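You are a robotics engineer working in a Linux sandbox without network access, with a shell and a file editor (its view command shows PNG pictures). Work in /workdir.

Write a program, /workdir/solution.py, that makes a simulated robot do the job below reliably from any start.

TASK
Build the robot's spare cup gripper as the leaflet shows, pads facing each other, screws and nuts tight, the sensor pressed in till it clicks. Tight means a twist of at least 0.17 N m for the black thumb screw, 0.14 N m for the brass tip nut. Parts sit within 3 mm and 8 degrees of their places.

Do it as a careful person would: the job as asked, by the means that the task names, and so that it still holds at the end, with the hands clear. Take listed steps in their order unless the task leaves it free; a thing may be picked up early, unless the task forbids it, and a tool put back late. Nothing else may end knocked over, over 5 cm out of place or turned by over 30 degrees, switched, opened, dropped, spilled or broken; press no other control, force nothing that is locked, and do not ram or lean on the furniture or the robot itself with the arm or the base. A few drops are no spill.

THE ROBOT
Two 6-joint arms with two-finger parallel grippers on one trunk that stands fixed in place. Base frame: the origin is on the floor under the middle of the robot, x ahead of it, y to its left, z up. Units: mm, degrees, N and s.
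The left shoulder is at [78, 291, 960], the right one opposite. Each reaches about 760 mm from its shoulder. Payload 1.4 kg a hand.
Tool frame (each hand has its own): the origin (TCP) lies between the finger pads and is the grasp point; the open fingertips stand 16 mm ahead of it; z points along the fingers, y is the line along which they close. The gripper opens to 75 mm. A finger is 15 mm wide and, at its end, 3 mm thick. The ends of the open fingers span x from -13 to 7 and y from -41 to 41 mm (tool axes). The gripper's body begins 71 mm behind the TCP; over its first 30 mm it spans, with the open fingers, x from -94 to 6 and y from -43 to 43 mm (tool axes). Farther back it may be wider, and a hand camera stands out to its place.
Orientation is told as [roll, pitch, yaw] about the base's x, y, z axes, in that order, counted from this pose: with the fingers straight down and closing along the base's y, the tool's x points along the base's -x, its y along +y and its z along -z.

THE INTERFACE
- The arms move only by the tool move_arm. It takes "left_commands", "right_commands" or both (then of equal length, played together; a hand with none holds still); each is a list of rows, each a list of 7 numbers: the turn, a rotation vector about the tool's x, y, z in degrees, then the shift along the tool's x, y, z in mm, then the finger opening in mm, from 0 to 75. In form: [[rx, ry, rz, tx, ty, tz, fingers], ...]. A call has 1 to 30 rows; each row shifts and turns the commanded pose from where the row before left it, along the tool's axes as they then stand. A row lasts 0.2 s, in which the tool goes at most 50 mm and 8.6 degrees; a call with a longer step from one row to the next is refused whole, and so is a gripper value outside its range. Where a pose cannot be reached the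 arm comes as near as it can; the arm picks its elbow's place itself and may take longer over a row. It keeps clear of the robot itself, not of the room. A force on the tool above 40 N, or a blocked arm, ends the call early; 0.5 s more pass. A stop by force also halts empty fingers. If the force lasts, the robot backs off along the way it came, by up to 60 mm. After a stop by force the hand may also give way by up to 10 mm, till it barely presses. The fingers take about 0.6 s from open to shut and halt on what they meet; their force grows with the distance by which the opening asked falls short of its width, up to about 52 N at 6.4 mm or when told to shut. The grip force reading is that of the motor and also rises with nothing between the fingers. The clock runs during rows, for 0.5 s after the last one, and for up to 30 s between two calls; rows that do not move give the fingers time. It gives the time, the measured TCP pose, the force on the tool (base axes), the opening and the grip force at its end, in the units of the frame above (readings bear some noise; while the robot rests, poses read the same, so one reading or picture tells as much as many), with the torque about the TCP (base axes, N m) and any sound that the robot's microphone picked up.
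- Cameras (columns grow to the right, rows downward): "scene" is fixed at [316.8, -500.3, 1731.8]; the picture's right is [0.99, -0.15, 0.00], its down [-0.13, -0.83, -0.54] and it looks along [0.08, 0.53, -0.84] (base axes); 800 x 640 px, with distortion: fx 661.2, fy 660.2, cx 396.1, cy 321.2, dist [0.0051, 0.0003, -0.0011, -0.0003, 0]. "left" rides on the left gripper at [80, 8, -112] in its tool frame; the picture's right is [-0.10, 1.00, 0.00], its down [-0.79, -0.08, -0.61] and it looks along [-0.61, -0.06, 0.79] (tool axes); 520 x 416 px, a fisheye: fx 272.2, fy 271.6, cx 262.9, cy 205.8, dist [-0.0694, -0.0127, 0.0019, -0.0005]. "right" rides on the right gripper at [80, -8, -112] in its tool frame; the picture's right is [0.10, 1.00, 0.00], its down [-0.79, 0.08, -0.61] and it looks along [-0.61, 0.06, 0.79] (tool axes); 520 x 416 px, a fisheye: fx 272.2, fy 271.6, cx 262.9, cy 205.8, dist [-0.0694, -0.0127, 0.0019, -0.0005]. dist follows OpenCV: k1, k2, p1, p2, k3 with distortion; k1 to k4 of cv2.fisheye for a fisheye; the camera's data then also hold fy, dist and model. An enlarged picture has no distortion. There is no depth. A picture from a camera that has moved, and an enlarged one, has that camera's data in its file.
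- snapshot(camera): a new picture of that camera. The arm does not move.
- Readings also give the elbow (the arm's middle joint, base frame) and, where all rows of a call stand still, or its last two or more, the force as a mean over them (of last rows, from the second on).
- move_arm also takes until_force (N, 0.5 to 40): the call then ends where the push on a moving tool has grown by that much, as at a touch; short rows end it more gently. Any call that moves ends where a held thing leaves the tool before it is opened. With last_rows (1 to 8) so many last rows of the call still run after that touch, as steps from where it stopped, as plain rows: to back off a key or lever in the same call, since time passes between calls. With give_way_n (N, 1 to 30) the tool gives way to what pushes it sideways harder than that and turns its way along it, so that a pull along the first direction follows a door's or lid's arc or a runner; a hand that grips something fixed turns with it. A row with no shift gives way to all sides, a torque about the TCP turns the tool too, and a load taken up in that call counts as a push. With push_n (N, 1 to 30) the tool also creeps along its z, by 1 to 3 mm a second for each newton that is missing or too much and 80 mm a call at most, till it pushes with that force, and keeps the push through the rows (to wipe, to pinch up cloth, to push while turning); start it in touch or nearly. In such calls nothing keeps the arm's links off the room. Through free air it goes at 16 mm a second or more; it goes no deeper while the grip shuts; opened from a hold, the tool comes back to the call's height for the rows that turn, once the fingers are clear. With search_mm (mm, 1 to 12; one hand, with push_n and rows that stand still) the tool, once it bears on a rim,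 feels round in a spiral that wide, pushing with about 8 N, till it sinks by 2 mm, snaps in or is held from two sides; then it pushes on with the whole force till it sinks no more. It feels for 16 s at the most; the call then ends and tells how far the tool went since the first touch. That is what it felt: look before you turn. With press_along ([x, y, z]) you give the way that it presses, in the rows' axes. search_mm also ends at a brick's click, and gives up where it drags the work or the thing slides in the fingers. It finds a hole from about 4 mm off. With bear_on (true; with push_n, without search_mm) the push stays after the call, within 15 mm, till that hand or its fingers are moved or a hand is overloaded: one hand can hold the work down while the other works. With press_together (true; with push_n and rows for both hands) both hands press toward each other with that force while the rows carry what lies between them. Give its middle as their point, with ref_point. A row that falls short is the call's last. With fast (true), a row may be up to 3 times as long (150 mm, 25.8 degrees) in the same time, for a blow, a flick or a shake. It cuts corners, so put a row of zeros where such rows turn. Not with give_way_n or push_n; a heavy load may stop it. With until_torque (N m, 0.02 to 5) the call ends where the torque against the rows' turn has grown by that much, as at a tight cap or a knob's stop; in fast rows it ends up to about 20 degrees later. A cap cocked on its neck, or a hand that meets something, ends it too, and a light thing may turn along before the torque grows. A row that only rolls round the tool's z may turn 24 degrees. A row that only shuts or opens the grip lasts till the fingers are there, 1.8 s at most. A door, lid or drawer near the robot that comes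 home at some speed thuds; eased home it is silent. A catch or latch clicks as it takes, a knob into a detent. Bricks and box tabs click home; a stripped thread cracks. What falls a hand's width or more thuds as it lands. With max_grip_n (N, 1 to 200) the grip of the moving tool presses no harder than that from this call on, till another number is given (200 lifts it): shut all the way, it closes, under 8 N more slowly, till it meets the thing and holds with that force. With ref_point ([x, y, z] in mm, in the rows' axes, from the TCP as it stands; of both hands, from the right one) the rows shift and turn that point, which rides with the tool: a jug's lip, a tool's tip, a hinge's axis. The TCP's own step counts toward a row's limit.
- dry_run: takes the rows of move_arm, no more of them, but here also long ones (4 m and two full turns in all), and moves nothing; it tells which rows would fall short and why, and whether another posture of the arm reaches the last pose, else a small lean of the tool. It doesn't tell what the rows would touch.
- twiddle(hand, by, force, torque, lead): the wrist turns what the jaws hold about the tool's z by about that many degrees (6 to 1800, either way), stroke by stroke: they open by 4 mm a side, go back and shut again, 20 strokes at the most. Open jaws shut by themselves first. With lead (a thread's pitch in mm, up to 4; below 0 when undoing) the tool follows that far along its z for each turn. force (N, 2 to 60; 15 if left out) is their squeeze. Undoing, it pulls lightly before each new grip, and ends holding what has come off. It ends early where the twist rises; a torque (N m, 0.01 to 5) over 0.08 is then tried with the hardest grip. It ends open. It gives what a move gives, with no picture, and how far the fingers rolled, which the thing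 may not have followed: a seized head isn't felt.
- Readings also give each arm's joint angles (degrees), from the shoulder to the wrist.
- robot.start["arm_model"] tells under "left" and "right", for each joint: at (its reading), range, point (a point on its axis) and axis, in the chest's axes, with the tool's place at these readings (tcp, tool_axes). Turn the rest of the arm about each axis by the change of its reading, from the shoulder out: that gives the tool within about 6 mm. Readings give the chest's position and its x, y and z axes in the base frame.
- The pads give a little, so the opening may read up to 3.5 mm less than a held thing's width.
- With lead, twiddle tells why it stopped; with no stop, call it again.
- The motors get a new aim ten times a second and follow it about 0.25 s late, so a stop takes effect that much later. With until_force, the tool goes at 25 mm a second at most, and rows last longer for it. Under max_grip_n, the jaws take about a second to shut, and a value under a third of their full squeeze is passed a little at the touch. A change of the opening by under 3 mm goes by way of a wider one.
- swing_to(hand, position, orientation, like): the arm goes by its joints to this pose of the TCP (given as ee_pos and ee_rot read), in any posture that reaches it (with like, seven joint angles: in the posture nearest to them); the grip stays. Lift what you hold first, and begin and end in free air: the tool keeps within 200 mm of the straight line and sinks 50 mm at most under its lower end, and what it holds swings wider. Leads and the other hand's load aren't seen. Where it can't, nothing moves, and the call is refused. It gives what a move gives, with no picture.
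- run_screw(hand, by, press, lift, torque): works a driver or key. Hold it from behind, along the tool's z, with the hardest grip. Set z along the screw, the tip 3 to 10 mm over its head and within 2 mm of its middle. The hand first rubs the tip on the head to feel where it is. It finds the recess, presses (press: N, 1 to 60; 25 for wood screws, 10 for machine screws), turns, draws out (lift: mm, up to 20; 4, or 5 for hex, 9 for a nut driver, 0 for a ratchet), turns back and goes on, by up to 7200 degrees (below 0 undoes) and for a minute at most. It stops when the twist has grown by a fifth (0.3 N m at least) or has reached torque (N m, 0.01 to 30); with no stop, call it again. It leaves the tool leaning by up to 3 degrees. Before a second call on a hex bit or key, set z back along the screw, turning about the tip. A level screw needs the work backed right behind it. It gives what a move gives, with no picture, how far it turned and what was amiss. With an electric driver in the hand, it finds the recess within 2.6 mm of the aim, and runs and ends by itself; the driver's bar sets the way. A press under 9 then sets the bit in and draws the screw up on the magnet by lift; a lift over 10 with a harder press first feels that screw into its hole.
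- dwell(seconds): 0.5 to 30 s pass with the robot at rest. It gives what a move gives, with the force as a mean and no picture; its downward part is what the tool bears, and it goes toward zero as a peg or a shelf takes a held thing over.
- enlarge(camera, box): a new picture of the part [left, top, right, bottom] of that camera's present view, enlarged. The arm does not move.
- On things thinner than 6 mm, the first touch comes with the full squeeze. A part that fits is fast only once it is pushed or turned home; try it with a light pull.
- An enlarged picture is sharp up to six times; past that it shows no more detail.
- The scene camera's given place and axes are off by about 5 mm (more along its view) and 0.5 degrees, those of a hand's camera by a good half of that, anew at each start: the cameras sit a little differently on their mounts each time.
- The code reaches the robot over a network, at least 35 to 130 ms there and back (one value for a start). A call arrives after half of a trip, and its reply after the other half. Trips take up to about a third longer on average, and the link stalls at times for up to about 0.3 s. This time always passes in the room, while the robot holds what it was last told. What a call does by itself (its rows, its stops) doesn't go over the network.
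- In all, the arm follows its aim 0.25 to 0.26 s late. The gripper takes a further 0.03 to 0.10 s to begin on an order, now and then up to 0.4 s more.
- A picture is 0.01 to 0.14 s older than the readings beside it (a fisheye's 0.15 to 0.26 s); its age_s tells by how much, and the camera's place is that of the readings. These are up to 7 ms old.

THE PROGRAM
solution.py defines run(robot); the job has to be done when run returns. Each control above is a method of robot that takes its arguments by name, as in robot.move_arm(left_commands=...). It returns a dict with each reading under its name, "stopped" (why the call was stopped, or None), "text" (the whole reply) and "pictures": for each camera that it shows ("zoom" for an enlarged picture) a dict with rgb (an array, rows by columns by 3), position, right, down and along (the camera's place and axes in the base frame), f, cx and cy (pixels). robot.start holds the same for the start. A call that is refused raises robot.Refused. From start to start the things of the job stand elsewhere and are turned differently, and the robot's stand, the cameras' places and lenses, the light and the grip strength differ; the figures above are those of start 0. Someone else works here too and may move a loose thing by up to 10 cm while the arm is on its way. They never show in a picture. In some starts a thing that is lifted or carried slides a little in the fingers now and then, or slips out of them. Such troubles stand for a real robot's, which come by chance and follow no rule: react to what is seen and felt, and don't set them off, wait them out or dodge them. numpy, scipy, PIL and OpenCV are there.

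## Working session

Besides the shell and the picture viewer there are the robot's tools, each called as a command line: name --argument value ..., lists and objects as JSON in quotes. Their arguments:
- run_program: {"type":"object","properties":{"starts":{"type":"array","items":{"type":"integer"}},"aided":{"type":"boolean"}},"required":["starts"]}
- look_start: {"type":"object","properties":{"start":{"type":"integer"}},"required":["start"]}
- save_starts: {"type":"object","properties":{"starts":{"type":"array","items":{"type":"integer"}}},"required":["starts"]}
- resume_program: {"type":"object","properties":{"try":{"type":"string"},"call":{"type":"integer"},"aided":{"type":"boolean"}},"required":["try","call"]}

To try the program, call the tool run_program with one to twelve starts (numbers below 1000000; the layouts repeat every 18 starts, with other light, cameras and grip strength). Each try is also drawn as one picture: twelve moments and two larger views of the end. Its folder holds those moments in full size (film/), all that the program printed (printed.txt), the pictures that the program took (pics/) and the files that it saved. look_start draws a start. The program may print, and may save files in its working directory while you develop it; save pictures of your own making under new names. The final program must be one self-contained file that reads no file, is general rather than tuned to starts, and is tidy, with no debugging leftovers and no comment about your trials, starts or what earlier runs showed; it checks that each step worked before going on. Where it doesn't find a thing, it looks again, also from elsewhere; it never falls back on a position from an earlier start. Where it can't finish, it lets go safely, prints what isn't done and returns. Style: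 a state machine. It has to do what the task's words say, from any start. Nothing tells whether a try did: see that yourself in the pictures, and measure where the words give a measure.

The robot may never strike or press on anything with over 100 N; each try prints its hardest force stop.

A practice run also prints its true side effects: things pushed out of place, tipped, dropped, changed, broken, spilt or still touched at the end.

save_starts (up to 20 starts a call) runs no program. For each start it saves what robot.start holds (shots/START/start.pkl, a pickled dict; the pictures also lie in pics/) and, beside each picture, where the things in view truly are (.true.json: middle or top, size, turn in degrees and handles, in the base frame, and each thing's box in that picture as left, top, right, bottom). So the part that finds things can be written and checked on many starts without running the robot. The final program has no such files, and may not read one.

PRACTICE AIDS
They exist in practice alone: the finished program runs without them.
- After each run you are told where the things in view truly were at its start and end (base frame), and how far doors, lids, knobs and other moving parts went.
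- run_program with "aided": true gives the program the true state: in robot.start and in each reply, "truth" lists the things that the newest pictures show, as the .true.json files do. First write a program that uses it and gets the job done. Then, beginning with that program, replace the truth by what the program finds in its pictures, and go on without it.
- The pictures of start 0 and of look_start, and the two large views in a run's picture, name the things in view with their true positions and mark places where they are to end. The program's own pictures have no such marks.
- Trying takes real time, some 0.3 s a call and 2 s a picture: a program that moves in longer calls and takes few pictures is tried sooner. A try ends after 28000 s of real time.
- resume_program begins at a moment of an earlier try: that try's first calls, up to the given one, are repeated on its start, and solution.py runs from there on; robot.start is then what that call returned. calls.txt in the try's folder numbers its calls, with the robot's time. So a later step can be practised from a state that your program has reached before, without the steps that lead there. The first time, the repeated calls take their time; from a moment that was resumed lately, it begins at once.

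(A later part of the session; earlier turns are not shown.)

```bash
cd /workdir; cat src/m5_vision.py src/m7_cell.py
```

```text
from m3_shapes import *


# ----------------------------------------------------------------------------
# Pictures, and fitting shapes to their edges
# ----------------------------------------------------------------------------

class View:
    """An enlarged picture, its camera's pose, and what of the robot stands before it, told in the camera's frame."""

    def __init__(self, picture, camera, screens=()):
        self.rgb = np.asarray(picture["rgb"])
        self.f = picture["f"]
        self.centre = np.array([picture["cx"], picture["cy"]]) - 0.5
        self.size = np.array(self.rgb.shape[1::-1])
        self.camera, self.screens = camera, screens
        self.tone = cv2.GaussianBlur(self.rgb.astype(np.float32), (0, 0), 0.7)
        self.cache = {}

    def project(self, points):
        local = apply(inv(self.camera), points)
        return local[..., :2] / np.maximum(local[..., 2:], 1.0) * self.f + self.centre

    def rays(self, pixels):
        slopes = (np.asarray(pixels, float) - self.centre) / self.f
        return np.concatenate([slopes, np.ones_like(slopes[..., :1])], -1) @ self.camera[:3, :3].T

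    def at_height(self, pixels, z):
        rays = self.rays(pixels)
        return self.camera[:3, 3] + rays * (z - self.camera[2, 3]) / np.minimum(rays[..., 2:], -1e-3)

    def inside(self, pixels, border=3):
        return ((pixels > border) & (pixels < self.size - 1 - border)).all(-1)

    def shows(self, points, blockers=()):
        seen, eye = self.inside(self.project(points)), self.camera[:3, 3]
        for shape, frame, grow in [(s, self.camera @ place, g) for s, place, g in self.screens] + list(blockers):
            seen[seen] = ~hidden(points[seen], eye, shape, frame, grow)
        return seen

    def mm_per_pixel(self, point):
        return max(apply(inv(self.camera), point)[2], 30.0) / self.f


def sample(image, pixels):
    spots = np.ascontiguousarray(pixels, np.float32).reshape(len(pixels), -1, 2)
    values = cv2.remap(image, spots, None, cv2.INTER_LINEAR, borderMode=cv2.BORDER_REPLICATE)
    return values.reshape(pixels.shape[:-1] + image.shape[2:])


class Outline:
    """The edge points of a rigid group of shapes that one view shows."""

    def __init__(self, view, group, frame, blockers=(), spacing=7.0):
        self.view = view
        eye = view.camera[:3, 3]
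        placed = [(shape, frame @ place, 0.6) for shape, place in group]
        points, directions, numbers = [], [], []
        for index, (shape, place) in enumerate(group):
            world = frame @ place
            mm = view.mm_per_pixel(apply(world, shape.ball()[0]))
            local, along, edge = shape.edge_points(apply(inv(world), eye), spacing * mm)
            spots = apply(world, local)
            seen = view.shows(spots, placed[:index] + placed[index + 1:] + list(blockers))
            points.append(apply(place, local[seen]))
            directions.append(along[seen] @ place[:3, :3].T)
            numbers.append(edge[seen] + 1000 * index)
        self.points, self.directions, self.numbers = np.vstack(points), np.vstack(directions), np.concatenate(numbers)

    def pixels(self, frame):
        return self.view.project(apply(frame, self.points))

    def scan(self, frame, reach):
        """Measure the edge strength along each point's normal, up to reach pixels either way."""
        self.origins = self.pixels(frame)
        tangents = unit(self.view.project(apply(frame, self.points + 0.1 * self.directions)) - self.origins)
        self.normals = tangents[:, ::-1] * [1, -1]
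        self.reach = int(np.ceil(reach))
        offsets = np.arange(-self.reach - 1, self.reach + 2, dtype=np.float32)
        line = self.origins[:, None] + offsets[:, None] * self.normals[:, None]
        before, middle, after = (sample(self.view.tone, line + side * tangents[:, None]) for side in (-1.5, 0, 1.5))
        profile = (before + middle + after) / 3
        self.strength = norm(profile[:, 2:] - profile[:, :-2]) / 2 * self.view.inside(line[:, 1:-1], 1)
        along = norm(after - before)[:, 1:-1] / 3
        faint = 0.03 * (profile[:, 1:-1].mean(2) + 40)
        self.quality = self.strength ** 2 / (self.strength ** 2 + 6 * along ** 2 + faint ** 2)

    def peaks(self, count=4):
        """The offsets and qualities of the best few edges on each normal."""
        left, here, right = self.strength[:, :-2], self.strength[:, 1:-1], self.strength[:, 2:]
        nearby = cv2.dilate(self.strength.astype(np.float32), np.ones((1, 9), np.uint8))[:, 1:-1]
        quality = self.quality[:, 1:-1] * ((here > left) & (here >= right)) * np.minimum(1, 1.5 * here / (nearby + 1e-6))
        fraction = np.clip(0.5 * (right - left) / np.maximum(2 * here - left - right, 1e-6), -0.5, 0.5)
        best = np.argsort(-quality, axis=1)[:, :count]
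        return best + 1 - self.reach + np.take_along_axis(fraction, best, 1), np.take_along_axis(quality, best, 1)

    def moved(self, frame):
        return ((self.pixels(frame) - self.origins) * self.normals).sum(1)

    def jacobian(self, frame):
        """How many pixels each point moves along its normal for a step of the frame."""
        to_camera = inv(self.view.camera) @ frame
        local = apply(to_camera, self.points)
        depth = local[:, 2:]
        pull = np.c_[self.normals, -(self.normals * local[:, :2]).sum(1, keepdims=True) / depth] * self.view.f / depth
        pull = pull @ to_camera[:3, :3]
        return np.c_[pull, np.radians(np.cross(self.points, pull))]


class Fit:
    def __init__(self, frame, score=0.0, count=0, information=None):
        self.frame, self.score, self.count = frame, score, count
        self.information = np.zeros((6, 6)) if information is None else information


def fit(views, group, frame, slack, blockers=(), reaches=(10, 4), anchor=None, spacing=7.0):
    """Refine the pose of a group of shapes. slack tells how far each of its six steps may stray from anchor."""
    anchor = frame if anchor is None else anchor
    stiffness = np.diag(1 / np.square(slack)) if np.ndim(slack) == 1 else slack
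    for reach in reaches:
        outlines = [Outline(view, group, frame, blockers, spacing) for view in views]
        outlines = [outline for outline in outlines if len(outline.points) > 3]
        if sum(len(outline.points) for outline in outlines) < 10:
            return Fit(frame)
        for outline in outlines:
            outline.scan(frame, reach + 2)
        offsets, quality = (np.vstack(part) for part in zip(*(outline.peaks() for outline in outlines)))
        jacobian = np.vstack([outline.jacobian(frame) for outline in outlines])
        for width in np.geomspace(max(reach / 2, 1.0), max(reach / 8, 0.7), 7):
            misses = offsets - np.concatenate([outline.moved(frame) for outline in outlines])[:, None]
            votes = quality * np.exp(-0.5 * (misses / width) ** 2)
            support = votes.sum(1)
            weights = support / (support + 0.3) / (2 * width) ** 2
            miss = (votes * misses).sum(1) / (support + 1e-9)
            information = jacobian.T @ (jacobian * weights[:, None])
            pull = jacobian.T @ (weights * miss) - stiffness @ step_of(inv(anchor) @ frame)
            frame = frame @ step(np.linalg.solve(information + stiffness, pull))
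    leeway = max(1.2, 0.35 / views[0].mm_per_pixel(frame[:3, 3]))
    score = (quality * np.exp(-0.5 * (misses / leeway) ** 2)).max(1).mean()
    return Fit(frame, float(score), len(miss), information)


def sweep(views, group, frame, steps, blockers=(), blur=2.0, spacing=9.0):
    """How well the edges match after each of many small steps of the frame."""
    total, count = np.zeros(len(steps)), 0
    for view in views:
        outline = Outline(view, group, frame, blockers, spacing)
        if len(outline.points) < 4:
            continue
        pixels = outline.pixels(frame)
        tangents = view.project(apply(frame, outline.points + 0.1 * outline.directions)) - pixels
        bins = np.round(np.arctan2(tangents[:, 1], tangents[:, 0]) / np.pi * 8).astype(int) % 8
        flow = np.stack([(outline.pixels(frame @ step(0.1 * axis)) - pixels) * 10 for axis in np.eye(6)])
        maps, scale = edge_maps(view, blur)
        spots = ((pixels + np.tensordot(steps, flow, 1) + 0.5) / scale + 1).astype(np.int32)
        columns = np.clip(spots[..., 0], 0, maps.shape[2] - 1)
        rows = np.clip(spots[..., 1], 0, maps.shape[1] - 1)
        total += maps[bins, rows, columns].sum(1)
        count += len(pixels)
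    return total / max(count, 12)


def edge_maps(view, blur):
    """For eight directions, how clearly an edge of that direction passes within blur pixels."""
    if "edges" not in view.cache:
        dx, dy = (cv2.Sobel(np.log(view.tone + 40), cv2.CV_32F, *order, scale=0.125) for order in ((1, 0), (0, 1)))
        xx, xy, yy = (cv2.GaussianBlur(cv2.transform(a * b, np.ones((1, 3))), (0, 0), 0.8)
                      for a, b in ((dx, dx), (dx, dy), (dy, dy)))
        view.cache["edges"] = []
        for angle in np.arange(8) * np.pi / 8:
            sine, cosine = float(np.sin(angle)), float(np.cos(angle))
            across = sine * sine * xx - 2 * sine * cosine * xy + cosine * cosine * yy
            view.cache["edges"].append(across / (across + 5 * (xx + yy - across) + 0.04 ** 2))
    blur = int(round(blur))
    scale = max(1, blur // 2)
    if blur not in view.cache:
        kernel = np.ones((blur // 2 * 2 + 1,) * 2, np.uint8)
        maps = [cv2.resize(cv2.dilate(edges, kernel), None, fx=1 / scale, fy=1 / scale, interpolation=cv2.INTER_AREA)
                for edges in view.cache["edges"]]
        view.cache[blur] = np.stack([np.pad(cv2.GaussianBlur(m, (0, 0), 0.4 * blur / scale), 1) for m in maps])
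    return view.cache[blur], scale


def search(views, group, frames, reach, slack, blockers=(), level=True, keep=2):
    """Fit a group that lies within reach of one of the frames: on their level, or else across the first view."""
    mm = views[0].mm_per_pixel(frames[0][:3, 3])
    blur = int(np.clip(reach / mm / 18, 2, 6)) * 2
    offsets = span(reach, 0.8 * blur * mm)
    shifts = grid(offsets, offsets, (0,)) @ (np.eye(3) if level else views[0].camera[:3, :3].T)
    guesses = []
    for frame in frames:
        steps = np.c_[shifts @ frame[:3, :3], 0 * shifts]
        scores = sweep(views[:1], group, frame, steps, blockers, blur)
        for _ in range(keep):
            best = scores.argmax()
            guesses.append((scores[best], shifted(frame, shifts[best])))
            scores[norm(shifts - shifts[best]) < 2.5 * blur * mm] = -1
    guesses.sort(key=lambda guess: -guess[0])
    fits = [fit(views, group, frame, slack, blockers, (2.2 * blur, 1.1 * blur, 3)) for _, frame in guesses[:keep]]
    return max(fits, key=lambda found: found.score)


def slack_about(frame, pivot, slack):
    """The stiffness of a frame that may stray by slack along and about the axes of pivot."""
    carried = carry_step(inv(pivot) @ frame)
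    return carried.T @ np.diag(1 / np.square(slack)) @ carried


def plan_view(view, frame, xs, ys):
    """The picture laid onto the xy plane of a frame: rows follow xs, columns ys."""
    points = apply(frame, np.stack(np.meshgrid(xs, ys, [0.0], indexing="ij"), -1)[:, :, 0])
    pixels = view.project(points)
    return sample(view.tone, pixels), view.inside(pixels)
from m6_arm import *


# ----------------------------------------------------------------------------
# The work cell: what stands where. Everything is told relative to the housing as it was first found.
# ----------------------------------------------------------------------------

FREE = np.array([30.0, 30, 30, 10, 10, 10])
BENCH = rect(-570, 560, -300, 190)


class Part:
    def __init__(self, kind, frame, score):
        self.kind, self.frame, self.score = kind, frame, score
        self.seat = None

    def centre(self):
        return apply(self.frame, self.kind.shape.ball()[0])

    def corners(self):
        return apply(self.frame, self.kind.shape.corners())


def platform_shape():
    shape = Shape("platform")
    shape.block(rect(-110, 150, -420, 420), 820, 893)
    shape.block(circle(30, -40, count=8), 893, 1500)
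    return shape


class Cell:
    def __init__(self, robot):
        self.robot = robot
        self.arms = [Arm(self, side) for side in ("left", "right")]
        self.lens = robot.start["pictures"]["scene"]
        self.eye = camera_of(self.lens)
        self.housing = None
        self.fixtures = {"platform": (platform_shape(), np.eye(4))}
        self.parts = []
        self.working = None
        self.heard = ""

    def call(self, name, **arguments):
        reply = getattr(self.robot, name)(**arguments)
        for arm in self.arms:
            if arm.side + "_ee_pos" in reply:
                arm.read(reply)
        self.heard += " ".join(line for line in reply["text"].lower().splitlines() if line.startswith("sound"))
        return reply

    def add(self, part):
        if part.kind is BOARD:
            self.fixtures["board"] = BOARD.shape, part.frame
            self.parts += [Part(DOWEL, part.frame @ flat(x, y, 6), 0.0) for x, y in DOWEL_HOLES]
            return
        if part.kind is COVER:
            self.fixtures.setdefault("cradle", (CRADLE, part.frame))
        self.parts.append(part)

    def prune(self):
        """Where more of a kind have been seen than the kit holds, forget those that show least clearly now."""
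        for kind in KINDS:
            for part in self.loose(kind) * (self.lacking(kind) < 0):
                found = self.fit_resting(kind, [part.frame], self.scene_view(part.corners(), 20), 6.0, part)
                if found.count > 40 and found.score < 0.4:
                    part.score = found.score
            while self.lacking(kind) < 0:
                self.parts.remove(min(self.loose(kind), key=lambda part: part.score))

    def area(self, x0, x1):
        return apply(self.housing, grid((x0, x1), (-220, 190), (-HOUSING_HEIGHT, -20)))

    def loose(self, kind=None):
        held = [arm.held for arm in self.arms]
        return [part for part in self.parts if kind in (None, part.kind) and not part.seat and part not in held]

    def lacking(self, kind):
        return kind.count - sum(part.kind is kind for part in self.parts)

    def standing(self, *left_out):
        """The shape and pose of everything that is not in a hand."""
        left_out += tuple(arm.held for arm in self.arms)
        return list(self.fixtures.values()) + [(part.kind.shape, part.frame) for part in self.parts if part not in left_out]

    def room(self, solids, enough, *left_out, floor=True):
        room, things = enough, self.standing(*left_out)
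        centres = np.array([apply(frame, shape.ball()[0]) for shape, frame in things])
        radii = np.array([shape.ball()[1] for shape, _ in things])
        for shape, frame in solids:
            if floor:
                room = min(room, apply(frame, shape.corners())[:, 2].min() - TABLE)
            centre, radius = shape.ball()
            for k in np.flatnonzero(norm(centres - apply(frame, centre)) < radii + radius + room):
                room = min(room, clearance(shape, frame, *things[k], max(room, 1.0)))
        return room

    def blockers(self, *left_out):
        held = [(arm.held.kind.shape, arm.tool() @ arm.grasp, 1.5) for arm in self.arms if arm.held and arm.held not in left_out]
        return held + [(shape, frame, 0.0) for shape, frame in self.standing(*left_out)]

    def scene_view(self, points=None, margin=8.0):
        box = [0, 0, *np.shape(self.lens["rgb"])[1::-1]]
        if points is not None:
            local = apply(inv(self.eye), points)
            local = np.vstack([local + corner for corner in grid((-margin, margin), (-margin, margin), (0,))])
            box = box_round(self.lens, local, np.array(box[2:]) / 6)
        picture = self.call("enlarge", camera="scene", box=box)["pictures"]["zoom"]
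        screens = [(shape, inv(self.eye) @ frame, grow + 1) for arm in self.arms for shape, frame, grow in arm.blockers()]
        return View(picture, self.eye, screens)

    def supports(self, kind):
        """What a thing of this kind may stand on above the table: the height of its top, its frame and its half sizes."""
        sizes = {"board": (16, (125, 60))} if kind is not COVER else {"board": (16, (125, 60)), "cradle": (0, (40, 30))}
        return [(self.fixtures[name][1][2, 3] + top, self.fixtures[name][1], half)
                for name, (top, half) in sizes.items() if name in self.fixtures]

    def floor(self, kind):
        return TABLE + (12 if kind is COVER and "cradle" not in self.fixtures else 0)

    def levels(self, kind):
        return [level for level, _, _ in self.supports(kind)] + [self.floor(kind)]

    def level_at(self, spot, kind):
        return max([self.floor(kind)] + [level for level, frame, half in self.supports(kind)
                                         if (np.abs(apply(inv(frame), (*spot[:2], 0))[:2]) < half).all()])

    def fit_resting(self, kind, frames, view, reach, *left_out):
        """Fit a part that rests on something level, near one of these poses."""
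        slack = slack_about(frames[0], pose(apply(frames[0], kind.shape.ball()[0])), (5, 5, 0.5, 0.4, 0.4, 10))
        return search([view], [(kind.shape, np.eye(4))], frames, reach, slack, self.blockers(*left_out), keep=min(len(frames), 3))

    # Keeping the arms apart

    def parking(self, arm):
        """The folded posture in which an arm hides least of the table from the scene camera."""
        table = np.vstack([grid(span(450, 50), span(160, 40), (-HOUSING_HEIGHT,)), grid(span(120, 10), span(30, 15), (0, 80))])
        table, choices = apply(self.housing, table), []
        for heading in (-10, -35, -60, -85, -110):
            joints = Arm.FOLDED + (heading, 0, 0, 0, 0, 0)
            solids = arm.solids(arm.tool_at(joints)) + [(arm.links(joints), np.eye(4))]
            share = np.any([hidden(table, self.eye[:3, 3], *solid) for solid in solids], 0).mean()
            choices.append((share + abs(heading + 40) * 1e-4, joints))
        return min(choices, key=lambda choice: choice[0])[1]

    def strain(self, arm, tools, rise):
        """How badly an arm works at each of these tool poses, and up to so far above them."""
        raised_tools = tools.copy()
        raised_tools[:, 2, 3] += rise
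        (joints, spare), (_, spare_above) = arm.chain.inverse(tools), arm.chain.inverse(raised_tools)
        lean = np.degrees(np.arccos(np.clip(-tools[:, 2, 2], -1, 1)))
        sight = np.degrees(np.arcsin(tools[:, 2, :3] @ unit(arm.mount[:3, 3])))
        cost = ((np.maximum(78 - joints[:, 2], 0) / 18) ** 2 + (lean / 45) ** 2 + (np.maximum(35 - sight, 0) / 20) ** 2
                + (np.maximum(20 - np.minimum(spare, spare_above + 4), 0) / 8) ** 2 + (joints[:, 5] / 200) ** 2)
        other = self.arms[self.arms[0] is arm]
        apart = norm((tools[:, :3, 3] - other.chain.forward(other.parked)[0][:3, 3])[:, :2])
        return np.where((spare > 7) & (spare_above > 3) & (apart > 190), cost, np.inf)

    def park(self, arm):
        if np.abs(arm.parked - arm.joints).max() > 5:
            arm.swing(arm.parked)
        arm.trim = np.eye(4)
        self.working = None

    def make_way(self, arm):
        if self.working not in (None, arm):
            self.park(self.working)
        self.working = arm

    # Finding the housing, and the cameras from it

    def housing_guesses(self, view):
        """Places where a picture shows a bright rim round a dark pocket."""
        xs, ys, pitch = np.arange(-100, 950, 3.0), np.arange(-850, 850, 3.0), 3.0
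        plan, inside = plan_view(view, flat(z=TABLE + HOUSING_HEIGHT), xs, ys)
        tone = np.log(plan.min(2) + 15).astype(np.float32)
        stencil, guesses = grid(span(120, pitch), span(120, pitch), (0,)), []
        for yaw in range(0, 180, 4):
            x, y = np.abs(apply(flat(yaw=-yaw), stencil)[:, :2]).T.reshape(2, 81, 81)
            rim, pocket = (x < 112) & (y < 27) & ((x > 79) | (y > 20)), (x < 74) & (y < 15)
            light, dark = (cv2.filter2D(tone, -1, (mask / mask.sum()).astype(np.float32)) for mask in (rim, pocket))
            uneven = cv2.filter2D(tone ** 2, -1, (rim / rim.sum()).astype(np.float32)) - light ** 2
            match = (light - dark - np.sqrt(np.abs(uneven))) * inside
            row, column = np.unravel_index(match.argmax(), match.shape)
            guesses.append((match.max(), flat(xs[row], ys[column], TABLE + HOUSING_HEIGHT, yaw)))
        guesses.sort(key=lambda guess: -guess[0])
        apart = []
        for _, frame in guesses:
            if all(gap(frame, other)[0] > 60 for other in apart):
                apart.append(frame)
        return apart[:3]

    def find_housing(self):
        group = [(HOUSING, np.eye(4))]
        for guess in self.housing_guesses(self.scene_view()):
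            view = self.scene_view(apply(guess, HOUSING.corners()), 15)
            found = search([view], group, [guess @ flat(yaw=yaw) for yaw in (-2, 0, 2)], 12, (12, 12, 8, 1, 1, 3))
            if found.score > 0.55 and found.count > 150:
                level = flat(*found.frame[:2, 3], TABLE + HOUSING_HEIGHT, yaw_of(found.frame))
                self.eye = level @ inv(fit([view], group, found.frame, FREE, reaches=(3,)).frame) @ self.eye
                self.housing = level @ flat(yaw=180 * (level[:2, 1] @ level[:2, 3] > 0))
                self.fixtures["housing"] = HOUSING, self.housing
                return True
        return False

    def find_leaflet(self):
        view, group = self.scene_view(), [(LEAFLET, np.eye(4))]
        frames = [self.housing @ flat(x, y, -HOUSING_HEIGHT, yaw) for x, y, yaw in grid(span(240, 80), (-200, -280), span(24, 3))]
        found = search([view], group, frames, 45, (30, 30, 3, 0.5, 0.5, 4), self.blockers(), keep=3)
        if found.score > 0.5:
            self.fixtures["leaflet"] = LEAFLET, found.frame
        return found.score > 0.5

    def sight_work(self, arm, views, reach=5.0):
        """Find the hand camera from the housing in its pictures. Returns whether that worked."""
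        firm = [part for part in self.parts if part.seat and part.kind is COVER]
        group = [(HOUSING, np.eye(4))] + [(part.kind.shape, inv(self.housing) @ part.frame) for part in firm]
        blockers = [blocker for blocker in self.blockers(*firm) if blocker[0] is not HOUSING]
        camera = views[0].camera
        carried = carry_step(inv(self.housing) @ camera)
        stiffness = np.linalg.inv(carried @ arm.calibration.uncertainty(arm.joints) @ carried.T * 2)
        frames = [self.housing @ flat(yaw=yaw) for yaw in span(reach / 8, 3)] if reach > 16 else [self.housing]
        found = search(views, group, frames, reach, stiffness, blockers, level=False, keep=1 + 2 * (reach > 16))
        if found.score < 0.5 or found.count < 40:
            return False
        seen_from = self.housing @ inv(found.frame) @ camera
        carried = carry_step(inv(camera) @ found.frame)
        arm.calibration.learn(arm.joints, seen_from, carried @ np.linalg.inv(found.information + stiffness / 50) @ carried.T)
        arm.trim = seen_from @ inv(arm.calibration.camera(arm.joints))
        for view in views:
            view.camera = seen_from
        return True

    def sight_tower(self, seat, views):
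        """Find a rack anew, with all that it carries: it can slide in the housing."""
        rack = seat.base or seat
        tower = [part for part in self.parts if part.seat and rack in (part.seat, part.seat.base, getattr(part.seat.base, "base", None))]
        before = rack.part.frame
        group = [(part.kind.shape, inv(before) @ part.frame) for part in tower]
        found = fit(views, group, before, np.array([3, 0.4, 0.3, 0.7, 0.5, 0.7]), self.blockers(*tower), anchor=rack.frame(self.housing))
        if found.score > 0.35:
            for part in tower:
                part.frame = found.frame @ inv(before) @ part.frame

    def look_down_on(self, spot):
        """Bring a hand's camera over a spot; returns that arm, or None."""
        for arm in sorted(self.arms, key=lambda arm: norm(spot - arm.chain.base)):
            tools, joints = arm.viewpoints(spot, (330, 400, 480), (4, 16))
            steep = unit((tools @ arm.mount)[:, :3, 3] - spot)[:, 2] - 0.001 * np.abs(joints - Chain.SQUARE)[:, 4:].sum(1)
            for k in np.argsort(-steep)[:40]:
                if steep[k] > 0.55 and tools[k, 2, 3] > TABLE + 140 and self.room(arm.solids(tools[k], 75), 35) >= 35:
                    if not arm.calibrated:
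                        self.calibrate(arm)
                    arm.travel(tools[k], Arm.WIDEST, 0)
                    return arm
        return None

    def calibrate(self, arm):
        """Look at the housing from all round, and at the arm's own fingers."""
        target = self.housing[:3, 3]
        tools, joints = arm.viewpoints(target, (280, 360, 450, 560), (4, 16))
        eyes = (tools @ arm.mount)[:, :3, 3] - target
        usable = (tools[:, 2, 3] > TABLE + 165) & (unit(eyes)[:, 2] > 0.42)
        tools, joints, far = tools[usable], joints[usable], norm(eyes[usable])
        novelty, chosen = np.full(len(tools), 90.0), []
        while len(chosen) < 7 and novelty.max() > 0:
            best = np.argmax(novelty * (1.6 - far / 500))
            if self.room(arm.solids(tools[best]), 60) >= 60:
                chosen.append(joints[best])
                novelty = np.minimum(novelty, norm((joints - joints[best]) * (2, 1.5, 1, 1, 1, 0.6)))
            novelty[best] = 0
        finger_views = []
        while chosen:
            arm.trim = np.eye(4)
            arm.swing(chosen.pop(int(np.argmin([norm(choice - arm.joints) for choice in chosen]))), 50)
            reach = (70, 45, 30, 25)[min(len(arm.calibration.sightings), 3)]
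            self.sight_work(arm, [arm.view(apply(self.housing, HOUSING.corners()), reach * 0.7)], reach)
            if len(chosen) % 2:
                finger_views.append(arm.view(apply(arm.tool(), grid((6,), (-36, 36), (-25, 18)))))
                finger_views[-1].camera, finger_views[-1].screens = arm.mount, ()
        found = search(finger_views, [(jaws_shape(50), np.eye(4))], [np.eye(4)], 9, (3, 3, 3, 0.25, 0.25, 0.25), level=False, keep=3)
        if len(arm.calibration.sightings) < 4 or found.score < 0.4:
            raise Setback("the %s hand's camera could not be calibrated" % arm.side)
        arm.mount = inv(found.frame) @ arm.mount
        arm.calibrated = True
```

```bash
cd /workdir; cat src/m8_finder.py src/m9_plan.py
```

```text
from m7_cell import *


# ----------------------------------------------------------------------------
# Finding loose things: patches of odd colour on the bench, matched first by silhouette, then by edges
# ----------------------------------------------------------------------------

DEBUG=0
def paint(mask, shape, pixels):
    """Fill in the silhouette of a shape, given the pixels of its corners."""
    pixels, first = np.clip(pixels * 8, -1e5, 1e5).round().astype(np.int32), 0
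    for points, _ in shape.blocks:
        cv2.fillConvexPoly(mask, cv2.convexHull(pixels[first:first + len(points)]), 1, shift=3)
        first += len(points)
    return mask


def widened(mask, reach):
    size = 2 * int(np.ceil(reach)) + 1
    return cv2.dilate(mask.astype(np.uint8), cv2.getStructuringElement(cv2.MORPH_ELLIPSE, (size, size))) > 0


class Scan:
    """Where a view shows something on the bench that no known thing accounts for."""

    def __init__(self, cell, view, spot):
        self.cell, self.view = cell, view
        self.scale = min(1.0, view.mm_per_pixel(spot) / 0.7)
        self.mm = view.mm_per_pixel(spot) / self.scale
        small = cv2.resize(view.tone, None, fx=self.scale, fy=self.scale, interpolation=cv2.INTER_AREA)
        red, green, blue = np.log(cv2.GaussianBlur(small, (0, 0), 0.6) + 4).transpose(2, 0, 1)
        colours = np.dstack([red - green, green - blue, green])
        self.size = green.shape
        ground = view.at_height(self.enlarged(np.indices(self.size)[::-1].transpose(1, 2, 0)), TABLE)
        ground = apply(inv(cell.housing), ground)[..., :2]
        self.open = ((ground > BENCH.min(0)) & (ground < BENCH.max(0))).all(-1)
        board = np.zeros(self.size, bool)
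        for shape, frame, _ in cell.blockers() + [(s, view.camera @ place, g) for s, place, g in view.screens]:
            if shape is BOARD.shape:
                board = self.silhouette(shape, frame)
            else:
                self.cover(shape, frame)
        bare = self.open & ~board
        colours -= np.median(colours[bare if bare.any() else ~bare], axis=0)
        wood = np.median(colours[board], axis=0)[:2] if board.any() else np.ones(2)
        woody = np.clip(colours[..., :2] @ wood / (wood @ wood), 0, 1.3) * widened(board, 5 / self.mm)
        self.odd = np.clip((norm(colours[..., :2] - woody[..., None] * wood) - 0.11) / 0.05, -1, 1)
        self.hue, self.tone = np.degrees(np.arctan2(colours[..., 1], colours[..., 0])), colours[..., 2]

    def enlarged(self, pixels):
        return (pixels + 0.5) / self.scale - 0.5

    def project(self, points):
        return (self.view.project(points) + 0.5) * self.scale - 0.5

    def silhouette(self, shape, frame):
        return paint(np.zeros(self.size, np.uint8), shape, self.project(apply(frame, shape.corners()))) > 0

    def cover(self, shape, frame):
        self.open &= ~widened(self.silhouette(shape, frame), (4 if shape.ball()[1] > 100 else 2) / self.mm)

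    def patches(self):
        """Masks of the unexplained patches, the largest first."""
        odd = cv2.morphologyEx((self.open & (self.odd > 0.5)).astype(np.uint8), cv2.MORPH_OPEN, np.ones((2, 2)))
        count, labels = cv2.connectedComponents(widened(odd, 2 / self.mm).astype(np.uint8))
        areas = np.bincount(labels[odd > 0], minlength=count) * self.mm ** 2
        return [(labels == k) & (odd > 0) for k in np.argsort(-areas) if areas[k] > 45]

    def extent(self, patch):
        """Points round whatever makes a patch."""
        pixels = self.enlarged(cv2.convexHull(cv2.findNonZero(patch.astype(np.uint8))).reshape(-1, 2))
        return self.view.at_height(pixels, TABLE + 10)

    def evidence(self, kind, where=...):
        """From 1 where a pixel has the colour of this kind to -1 where it shows bare table."""
        hue, stray, darkest, lightest = kind.colour
        odd, tone = self.odd[where], self.tone[where]
        likely = (np.abs(wrap(self.hue[where] - hue)) < stray) & (tone > darkest) & (tone < lightest)
        dark = np.clip(-tone / 0.4 - 0.7, 0, 1.5 if kind.colour is BLACK else 1)
        plain = odd * (1 - dark) * (0.4 if kind.colour is STEEL else 1)
        return (np.where(odd > 0, odd * likely, plain) * self.open[where]).astype(np.float32)

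    def suggests(self, kind, patch):
        """Whether enough of a patch has the colour of a kind."""
        area = (self.evidence(kind, patch) > 0).sum()
        return area > 0.2 * patch.sum() and area * self.mm ** 2 > 0.05 * kind.shape.ball()[1] ** 2

    def guesses(self, kind, patch):
        """For each way that a kind can lie: how much of a patch it accounts for, and its likeliest poses."""
        evidence = self.evidence(kind)
        rows, columns = np.nonzero(patch & (evidence > 0))
        centre, radius = kind.shape.ball()
        middle = np.array([columns.mean(), rows.mean()])
        coarse = max(1.0, radius / self.mm / 32)
        half = int(1.25 * radius / self.mm / coarse)
        reach = int(min(0.7 * radius / self.mm + 0.2 * max(np.ptp(rows), np.ptp(columns)), 80 / self.mm) / coarse)
        window = cv2.warpAffine(cv2.GaussianBlur(evidence, (0, 0), 0.4 * coarse),
                                np.c_[np.eye(2) / coarse, half + reach - middle / coarse], (2 * (half + reach) + 1,) * 2)
        for rest, _ in kind.rests:
            height, matches = apply(rest, centre)[2], []
            footing = self.footing(middle, height, kind)
            for yaw in kind.yaws(rest, 15 / max(1, radius // 28, kind.turns // 2)):
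                pixels = (self.project(apply(flat(*footing, yaw) @ rest, kind.shape.corners())) - middle) / coarse + half
                template = paint(np.zeros((2 * half + 1,) * 2, np.float32), kind.shape, pixels)
                _, match, _, shift = cv2.minMaxLoc(cv2.matchTemplate(window, template, cv2.TM_CCORR))
                if match > 0.2 * template.sum():
                    matches.append((match * coarse ** 2, yaw, middle + np.subtract(shift, reach) * coarse))
            matches.sort(key=lambda entry: -entry[0])
            if matches:
                yield matches[0][0], kind, [flat(*self.footing(pixel, height, kind), yaw) @ rest
                                            for match, yaw, pixel in matches[:12] if match > 0.85 * matches[0][0]]

    def footing(self, pixel, height, kind):
        """Where a thing stands whose middle shows at this pixel, so high over its foot."""
        for level in self.cell.levels(kind):
            x, y, _ = self.view.at_height(self.enlarged(pixel), level + height)
            if self.cell.level_at((x, y), kind) >= level:
                return x, y, level

    def identify(self, patch, kinds):
        """The part that makes a patch, or None."""
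        guesses = [guess for kind in kinds if self.suggests(kind, patch) for guess in self.guesses(kind, patch)]
        best, merit = None, 0.0
        for match, kind, frames in guesses:
            if all(match > (0.85 if other is kind else 0.55) * rival for rival, other, _ in guesses):
                found = self.cell.fit_resting(kind, frames, self.view, 5.0)
                found.score -= 0.07 * (tilt_of(found.frame) > 20)
                worth = (found.score - 0.3) * np.sqrt(found.count) * match
                if DEBUG: print(kind.name,round(match),round(tilt_of(found.frame)),round(yaw_of(found.frame)),round(found.score,2),found.count,round(worth))
                if found.score > 0.4 and worth > merit:
                    best, merit = Part(kind, found.frame, found.score), worth
        return best

    def parts(self, kinds, extent):
        """Add to the cell the parts that show within these points, and return them."""
        wanted = np.zeros(self.size, np.uint8)
        cv2.fillConvexPoly(wanted, cv2.convexHull(self.project(extent).round().astype(np.int32)), 1)
        found = []
        while patches := [patch for patch in self.patches() if wanted[patch].mean() > 0.3]:
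            part = self.identify(patches[0], kinds)
            if part:
                found.append(part)
                self.cell.add(part)
                self.cover(part.kind.shape, part.frame)
            if not part or self.open[patches[0]].mean() > 0.9:
                self.open &= ~patches[0]
        return found


def survey(cell, look, area, kinds):
    """Look at an area, then closely at each odd patch in it, and add what is recognised to the cell."""
    wide = Scan(cell, look(area), area.mean(0))
    for patch in wide.patches():
        if (patch & wide.open).sum() * wide.mm ** 2 < 45 or not any(wide.suggests(kind, patch) for kind in kinds):
            continue
        extent = wide.extent(patch)
        close = Scan(cell, look(extent, 35), extent.mean(0))
        for part in close.parts(kinds, extent):
            wide.cover(part.kind.shape, part.frame)
from m8_finder import *


# ----------------------------------------------------------------------------
# Planning: which arm holds a part how, and where it sets it down on the way if one hold will not do
# ----------------------------------------------------------------------------

class Hold:
    """A way to hold a kind of part: the tool's pose in the part's frame."""

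    def __init__(self, kind, tool, width, cost):
        self.kind, self.tool, self.width, self.cost = kind, tool, width, cost

    def fits(self):
        return all(clearance(shape, self.tool, self.kind.shape, np.eye(4), 3) > 0.5
                   for shape in (jaws_shape(self.width + 3), wrist_shape()))


@functools.lru_cache(None)
def holds_of(kind):
    holds = []
    for point, heading, width, depths in kind.grips:
        for side, pitch, depth in itertools.product((0,) if kind.round else (0, 180), range(-170, 181, 10), depths):
            tool = flat(*point, heading + side) @ spin(y=pitch) @ pose(axes=FINGERS_DOWN) @ flat(z=depth - 16)
            cost = 0.25 * (depths[0] - depth) + 0.03 * norm(np.subtract(point, kind.grips[0][0]))
            holds.append(Hold(kind, tool, width, cost))
    return holds


class Move:
    """One arm takes a part from one pose to another, which is a seat or a place on the table."""

    def __init__(self, part, arm, hold, start, end, seat, cost):
        self.part, self.arm, self.hold, self.start, self.end, self.seat, self.cost = part, arm, hold, start, end, seat, cost


class Planner:
    """A graph of places and of holds by an arm; an edge is a tool pose, checked for room only when it is wanted."""

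    RELAY = 2.5
    SIDE_ROOM = 6

    def __init__(self, cell, kind, seats):
        self.cell, self.kind, self.holds = cell, kind, holds_of(kind)
        self.parts, self.seats = cell.loose(kind), seats
        self.edges = []
        self.places = [self.levelled(part.frame) for part in self.parts]
        self.places += [shifted(seat.frame(cell.housing), UP * release_height(kind)) for seat in seats]
        self.ends = len(self.places)
        self.connect(range(len(self.parts)), 0.5, 60)
        self.connect(range(len(self.parts), self.ends), 1.0, seats[0].entries[0] + 25)

    def levelled(self, frame):
        """A round part's pose, turned about its axis so that the jaws close level if it lies."""
        lying = self.kind.round and abs(frame[2, 2]) < 0.9
        return frame @ flat(yaw=np.degrees(np.arctan2(frame[2, 1], frame[2, 0]))) if lying else frame

    def connect(self, numbers, care, rise, extra=0.0):
        """Add the edges of some places at which the part lies alike."""
        hold_tools = np.array([hold.tool for hold in self.holds])
        hold_costs = np.array([hold.cost for hold in self.holds])
        local = self.kind.alike[:, None] @ hold_tools[None]
        for number in numbers:
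            place = self.places[number]
            heights = place[2] @ local
            alike, hold = np.nonzero((heights[..., 2] < -0.25) & (np.abs(heights[..., 1]) < 0.35))
            lowest = [(heights[alike, hold] @ raised(shape.corners(), 1).T).min(1) for shape in (jaws_shape(20), wrist_shape())]
            clear = (lowest[0] > TABLE + 0.5) & (lowest[1] > TABLE + 6)
            alike, hold = alike[clear], hold[clear]
            tools = place @ local[alike, hold]
            for index, arm in enumerate(self.cell.arms):
                cost = care * self.cell.strain(arm, tools, rise) + hold_costs[hold] / 2 + extra + 0.01
                self.edges.append(np.c_[np.full(len(hold), number), 2 * hold + index, alike, cost, 0 * hold][cost < 50])

    def add_relays(self):
        """Add free spots on the table, with every steady way for the part to lie there."""
        radius = norm(apply(self.kind.rests[0][0], self.kind.shape.corners())[:, :2]).max()
        pillar = Shape("pillar")
        pillar.block(circle(radius, count=12), 0, 40)
        spots = apply(self.cell.housing, grid(span(420, 30), np.arange(-150, 160 - radius, 30), (-HOUSING_HEIGHT,)))
        spots = np.vstack([spots] + [np.r_[part.centre()[:2], TABLE] for part in self.parts])
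        rooms = np.array([min(clearance(pillar, pose(spot), *thing, 30) for thing in self.cell.standing(*self.near(spot)))
                          for spot in spots])
        left, right = (norm((spots - arm.chain.base)[:, :2]) for arm in self.cell.arms)
        wishes = [np.maximum(left, right)] + [np.abs(far - wish) + 0.2 * norm(spots - self.cell.housing[:3, 3])
                                              for far in (left, right) for wish in (270, 400, 520)]
        for spot in spots[np.unique([np.argmin(wish - 5 * rooms + 1e4 * (rooms < 10)) for wish in wishes])]:
            for rest, tipping in self.kind.rests:
                if tipping > 12:
                    first = len(self.places)
                    self.places += [flat(*spot, yaw) @ rest for yaw in self.kind.yaws(rest, 20)]
                    self.connect(range(first, len(self.places)), 0.5, 60, self.RELAY / 2 + (rest[2, 2] < 0.9) + 10 / tipping)

    def near(self, spot):
        return [part for part in self.parts if norm((part.centre() - spot)[:2]) < 1]

    def crowding(self, number, hold, frame):
        """What it costs that the hand has little room at a place."""
        if not hold.fits:
            return np.inf
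        tool, room = frame @ hold.tool, 8.0
        left_out = self.near(apply(frame, self.kind.shape.ball()[0]))
        seated = len(self.parts) <= number < self.ends
        wide = hold.width + (self.SIDE_ROOM if seated else 2 * self.SIDE_ROOM)
        for rise, opening in ((0, wide), (0, hold.width), (12, wide), (30, wide), (55, wide)):
            raised_tool = shifted(tool, UP * rise)
            room = min(self.cell.room([(jaws_shape(opening), raised_tool)], room, *left_out, floor=False),
                       self.cell.room([(wrist_shape(), raised_tool)], room + 5, *left_out) - 5)
            if room < 0.8:
                return np.inf
        return 3 / room - 3 / 8

    def best(self):
        """The first move on the cheapest way from a part to a seat, or None."""
        edges = np.vstack(self.edges)
        self.edges = [edges]
        count, (place, node, alike) = len(self.places), edges[:, :3].astype(int).T
        for _ in range(1500):
            reach, carried = np.full(count, np.inf), np.full(2 * len(self.holds), np.inf)
            reach[len(self.parts):self.ends] = 0
            for _ in range(1 if count == self.ends else 3):
                np.minimum.at(carried, node, np.where(place < len(self.parts), np.inf, reach[place] + edges[:, 3]))
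                np.minimum.at(reach, place, carried[node] + edges[:, 3])
            first = at = int(np.argmin(reach[:len(self.parts)]))
            if reach[at] == np.inf:
                break
            way = []
            while reach[at] > 0:
                way.append(np.argmin(np.where(place == at, carried[node] + edges[:, 3], np.inf)))
                onward = (node == node[way[-1]]) & (place >= len(self.parts))
                way.append(np.argmin(np.where(onward, reach[place] + edges[:, 3], np.inf)))
                at = place[way[-1]]
            frames = [self.places[place[k]] @ self.kind.alike[alike[k]] for k in way]
            if edges[way, 4].all():
                seat = self.seats[at - len(self.parts)] if len(way) == 2 else None
                hold, index = divmod(node[way[0]], 2)
                return Move(self.parts[first], self.cell.arms[index], self.holds[hold], *frames[:2], seat, reach[first])
            for k, frame in zip(way, frames):
                if not edges[k, 4]:
                    edges[k, 3:] += self.crowding(place[k], self.holds[node[k] // 2], frame), 1
        return None


def release_height(kind):
    """The cover is held deeper than it is thick, so it slides down its dowels by itself at the last."""
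    return 6.0 if kind is COVER else 0.0


def plan(cell, seats):
    planner = Planner(cell, seats[0].kind, seats)
    move = planner.best()
    if move is None or move.cost > Planner.RELAY + 1.5:
        planner.add_relays()
        move = planner.best() or move
    return move
```

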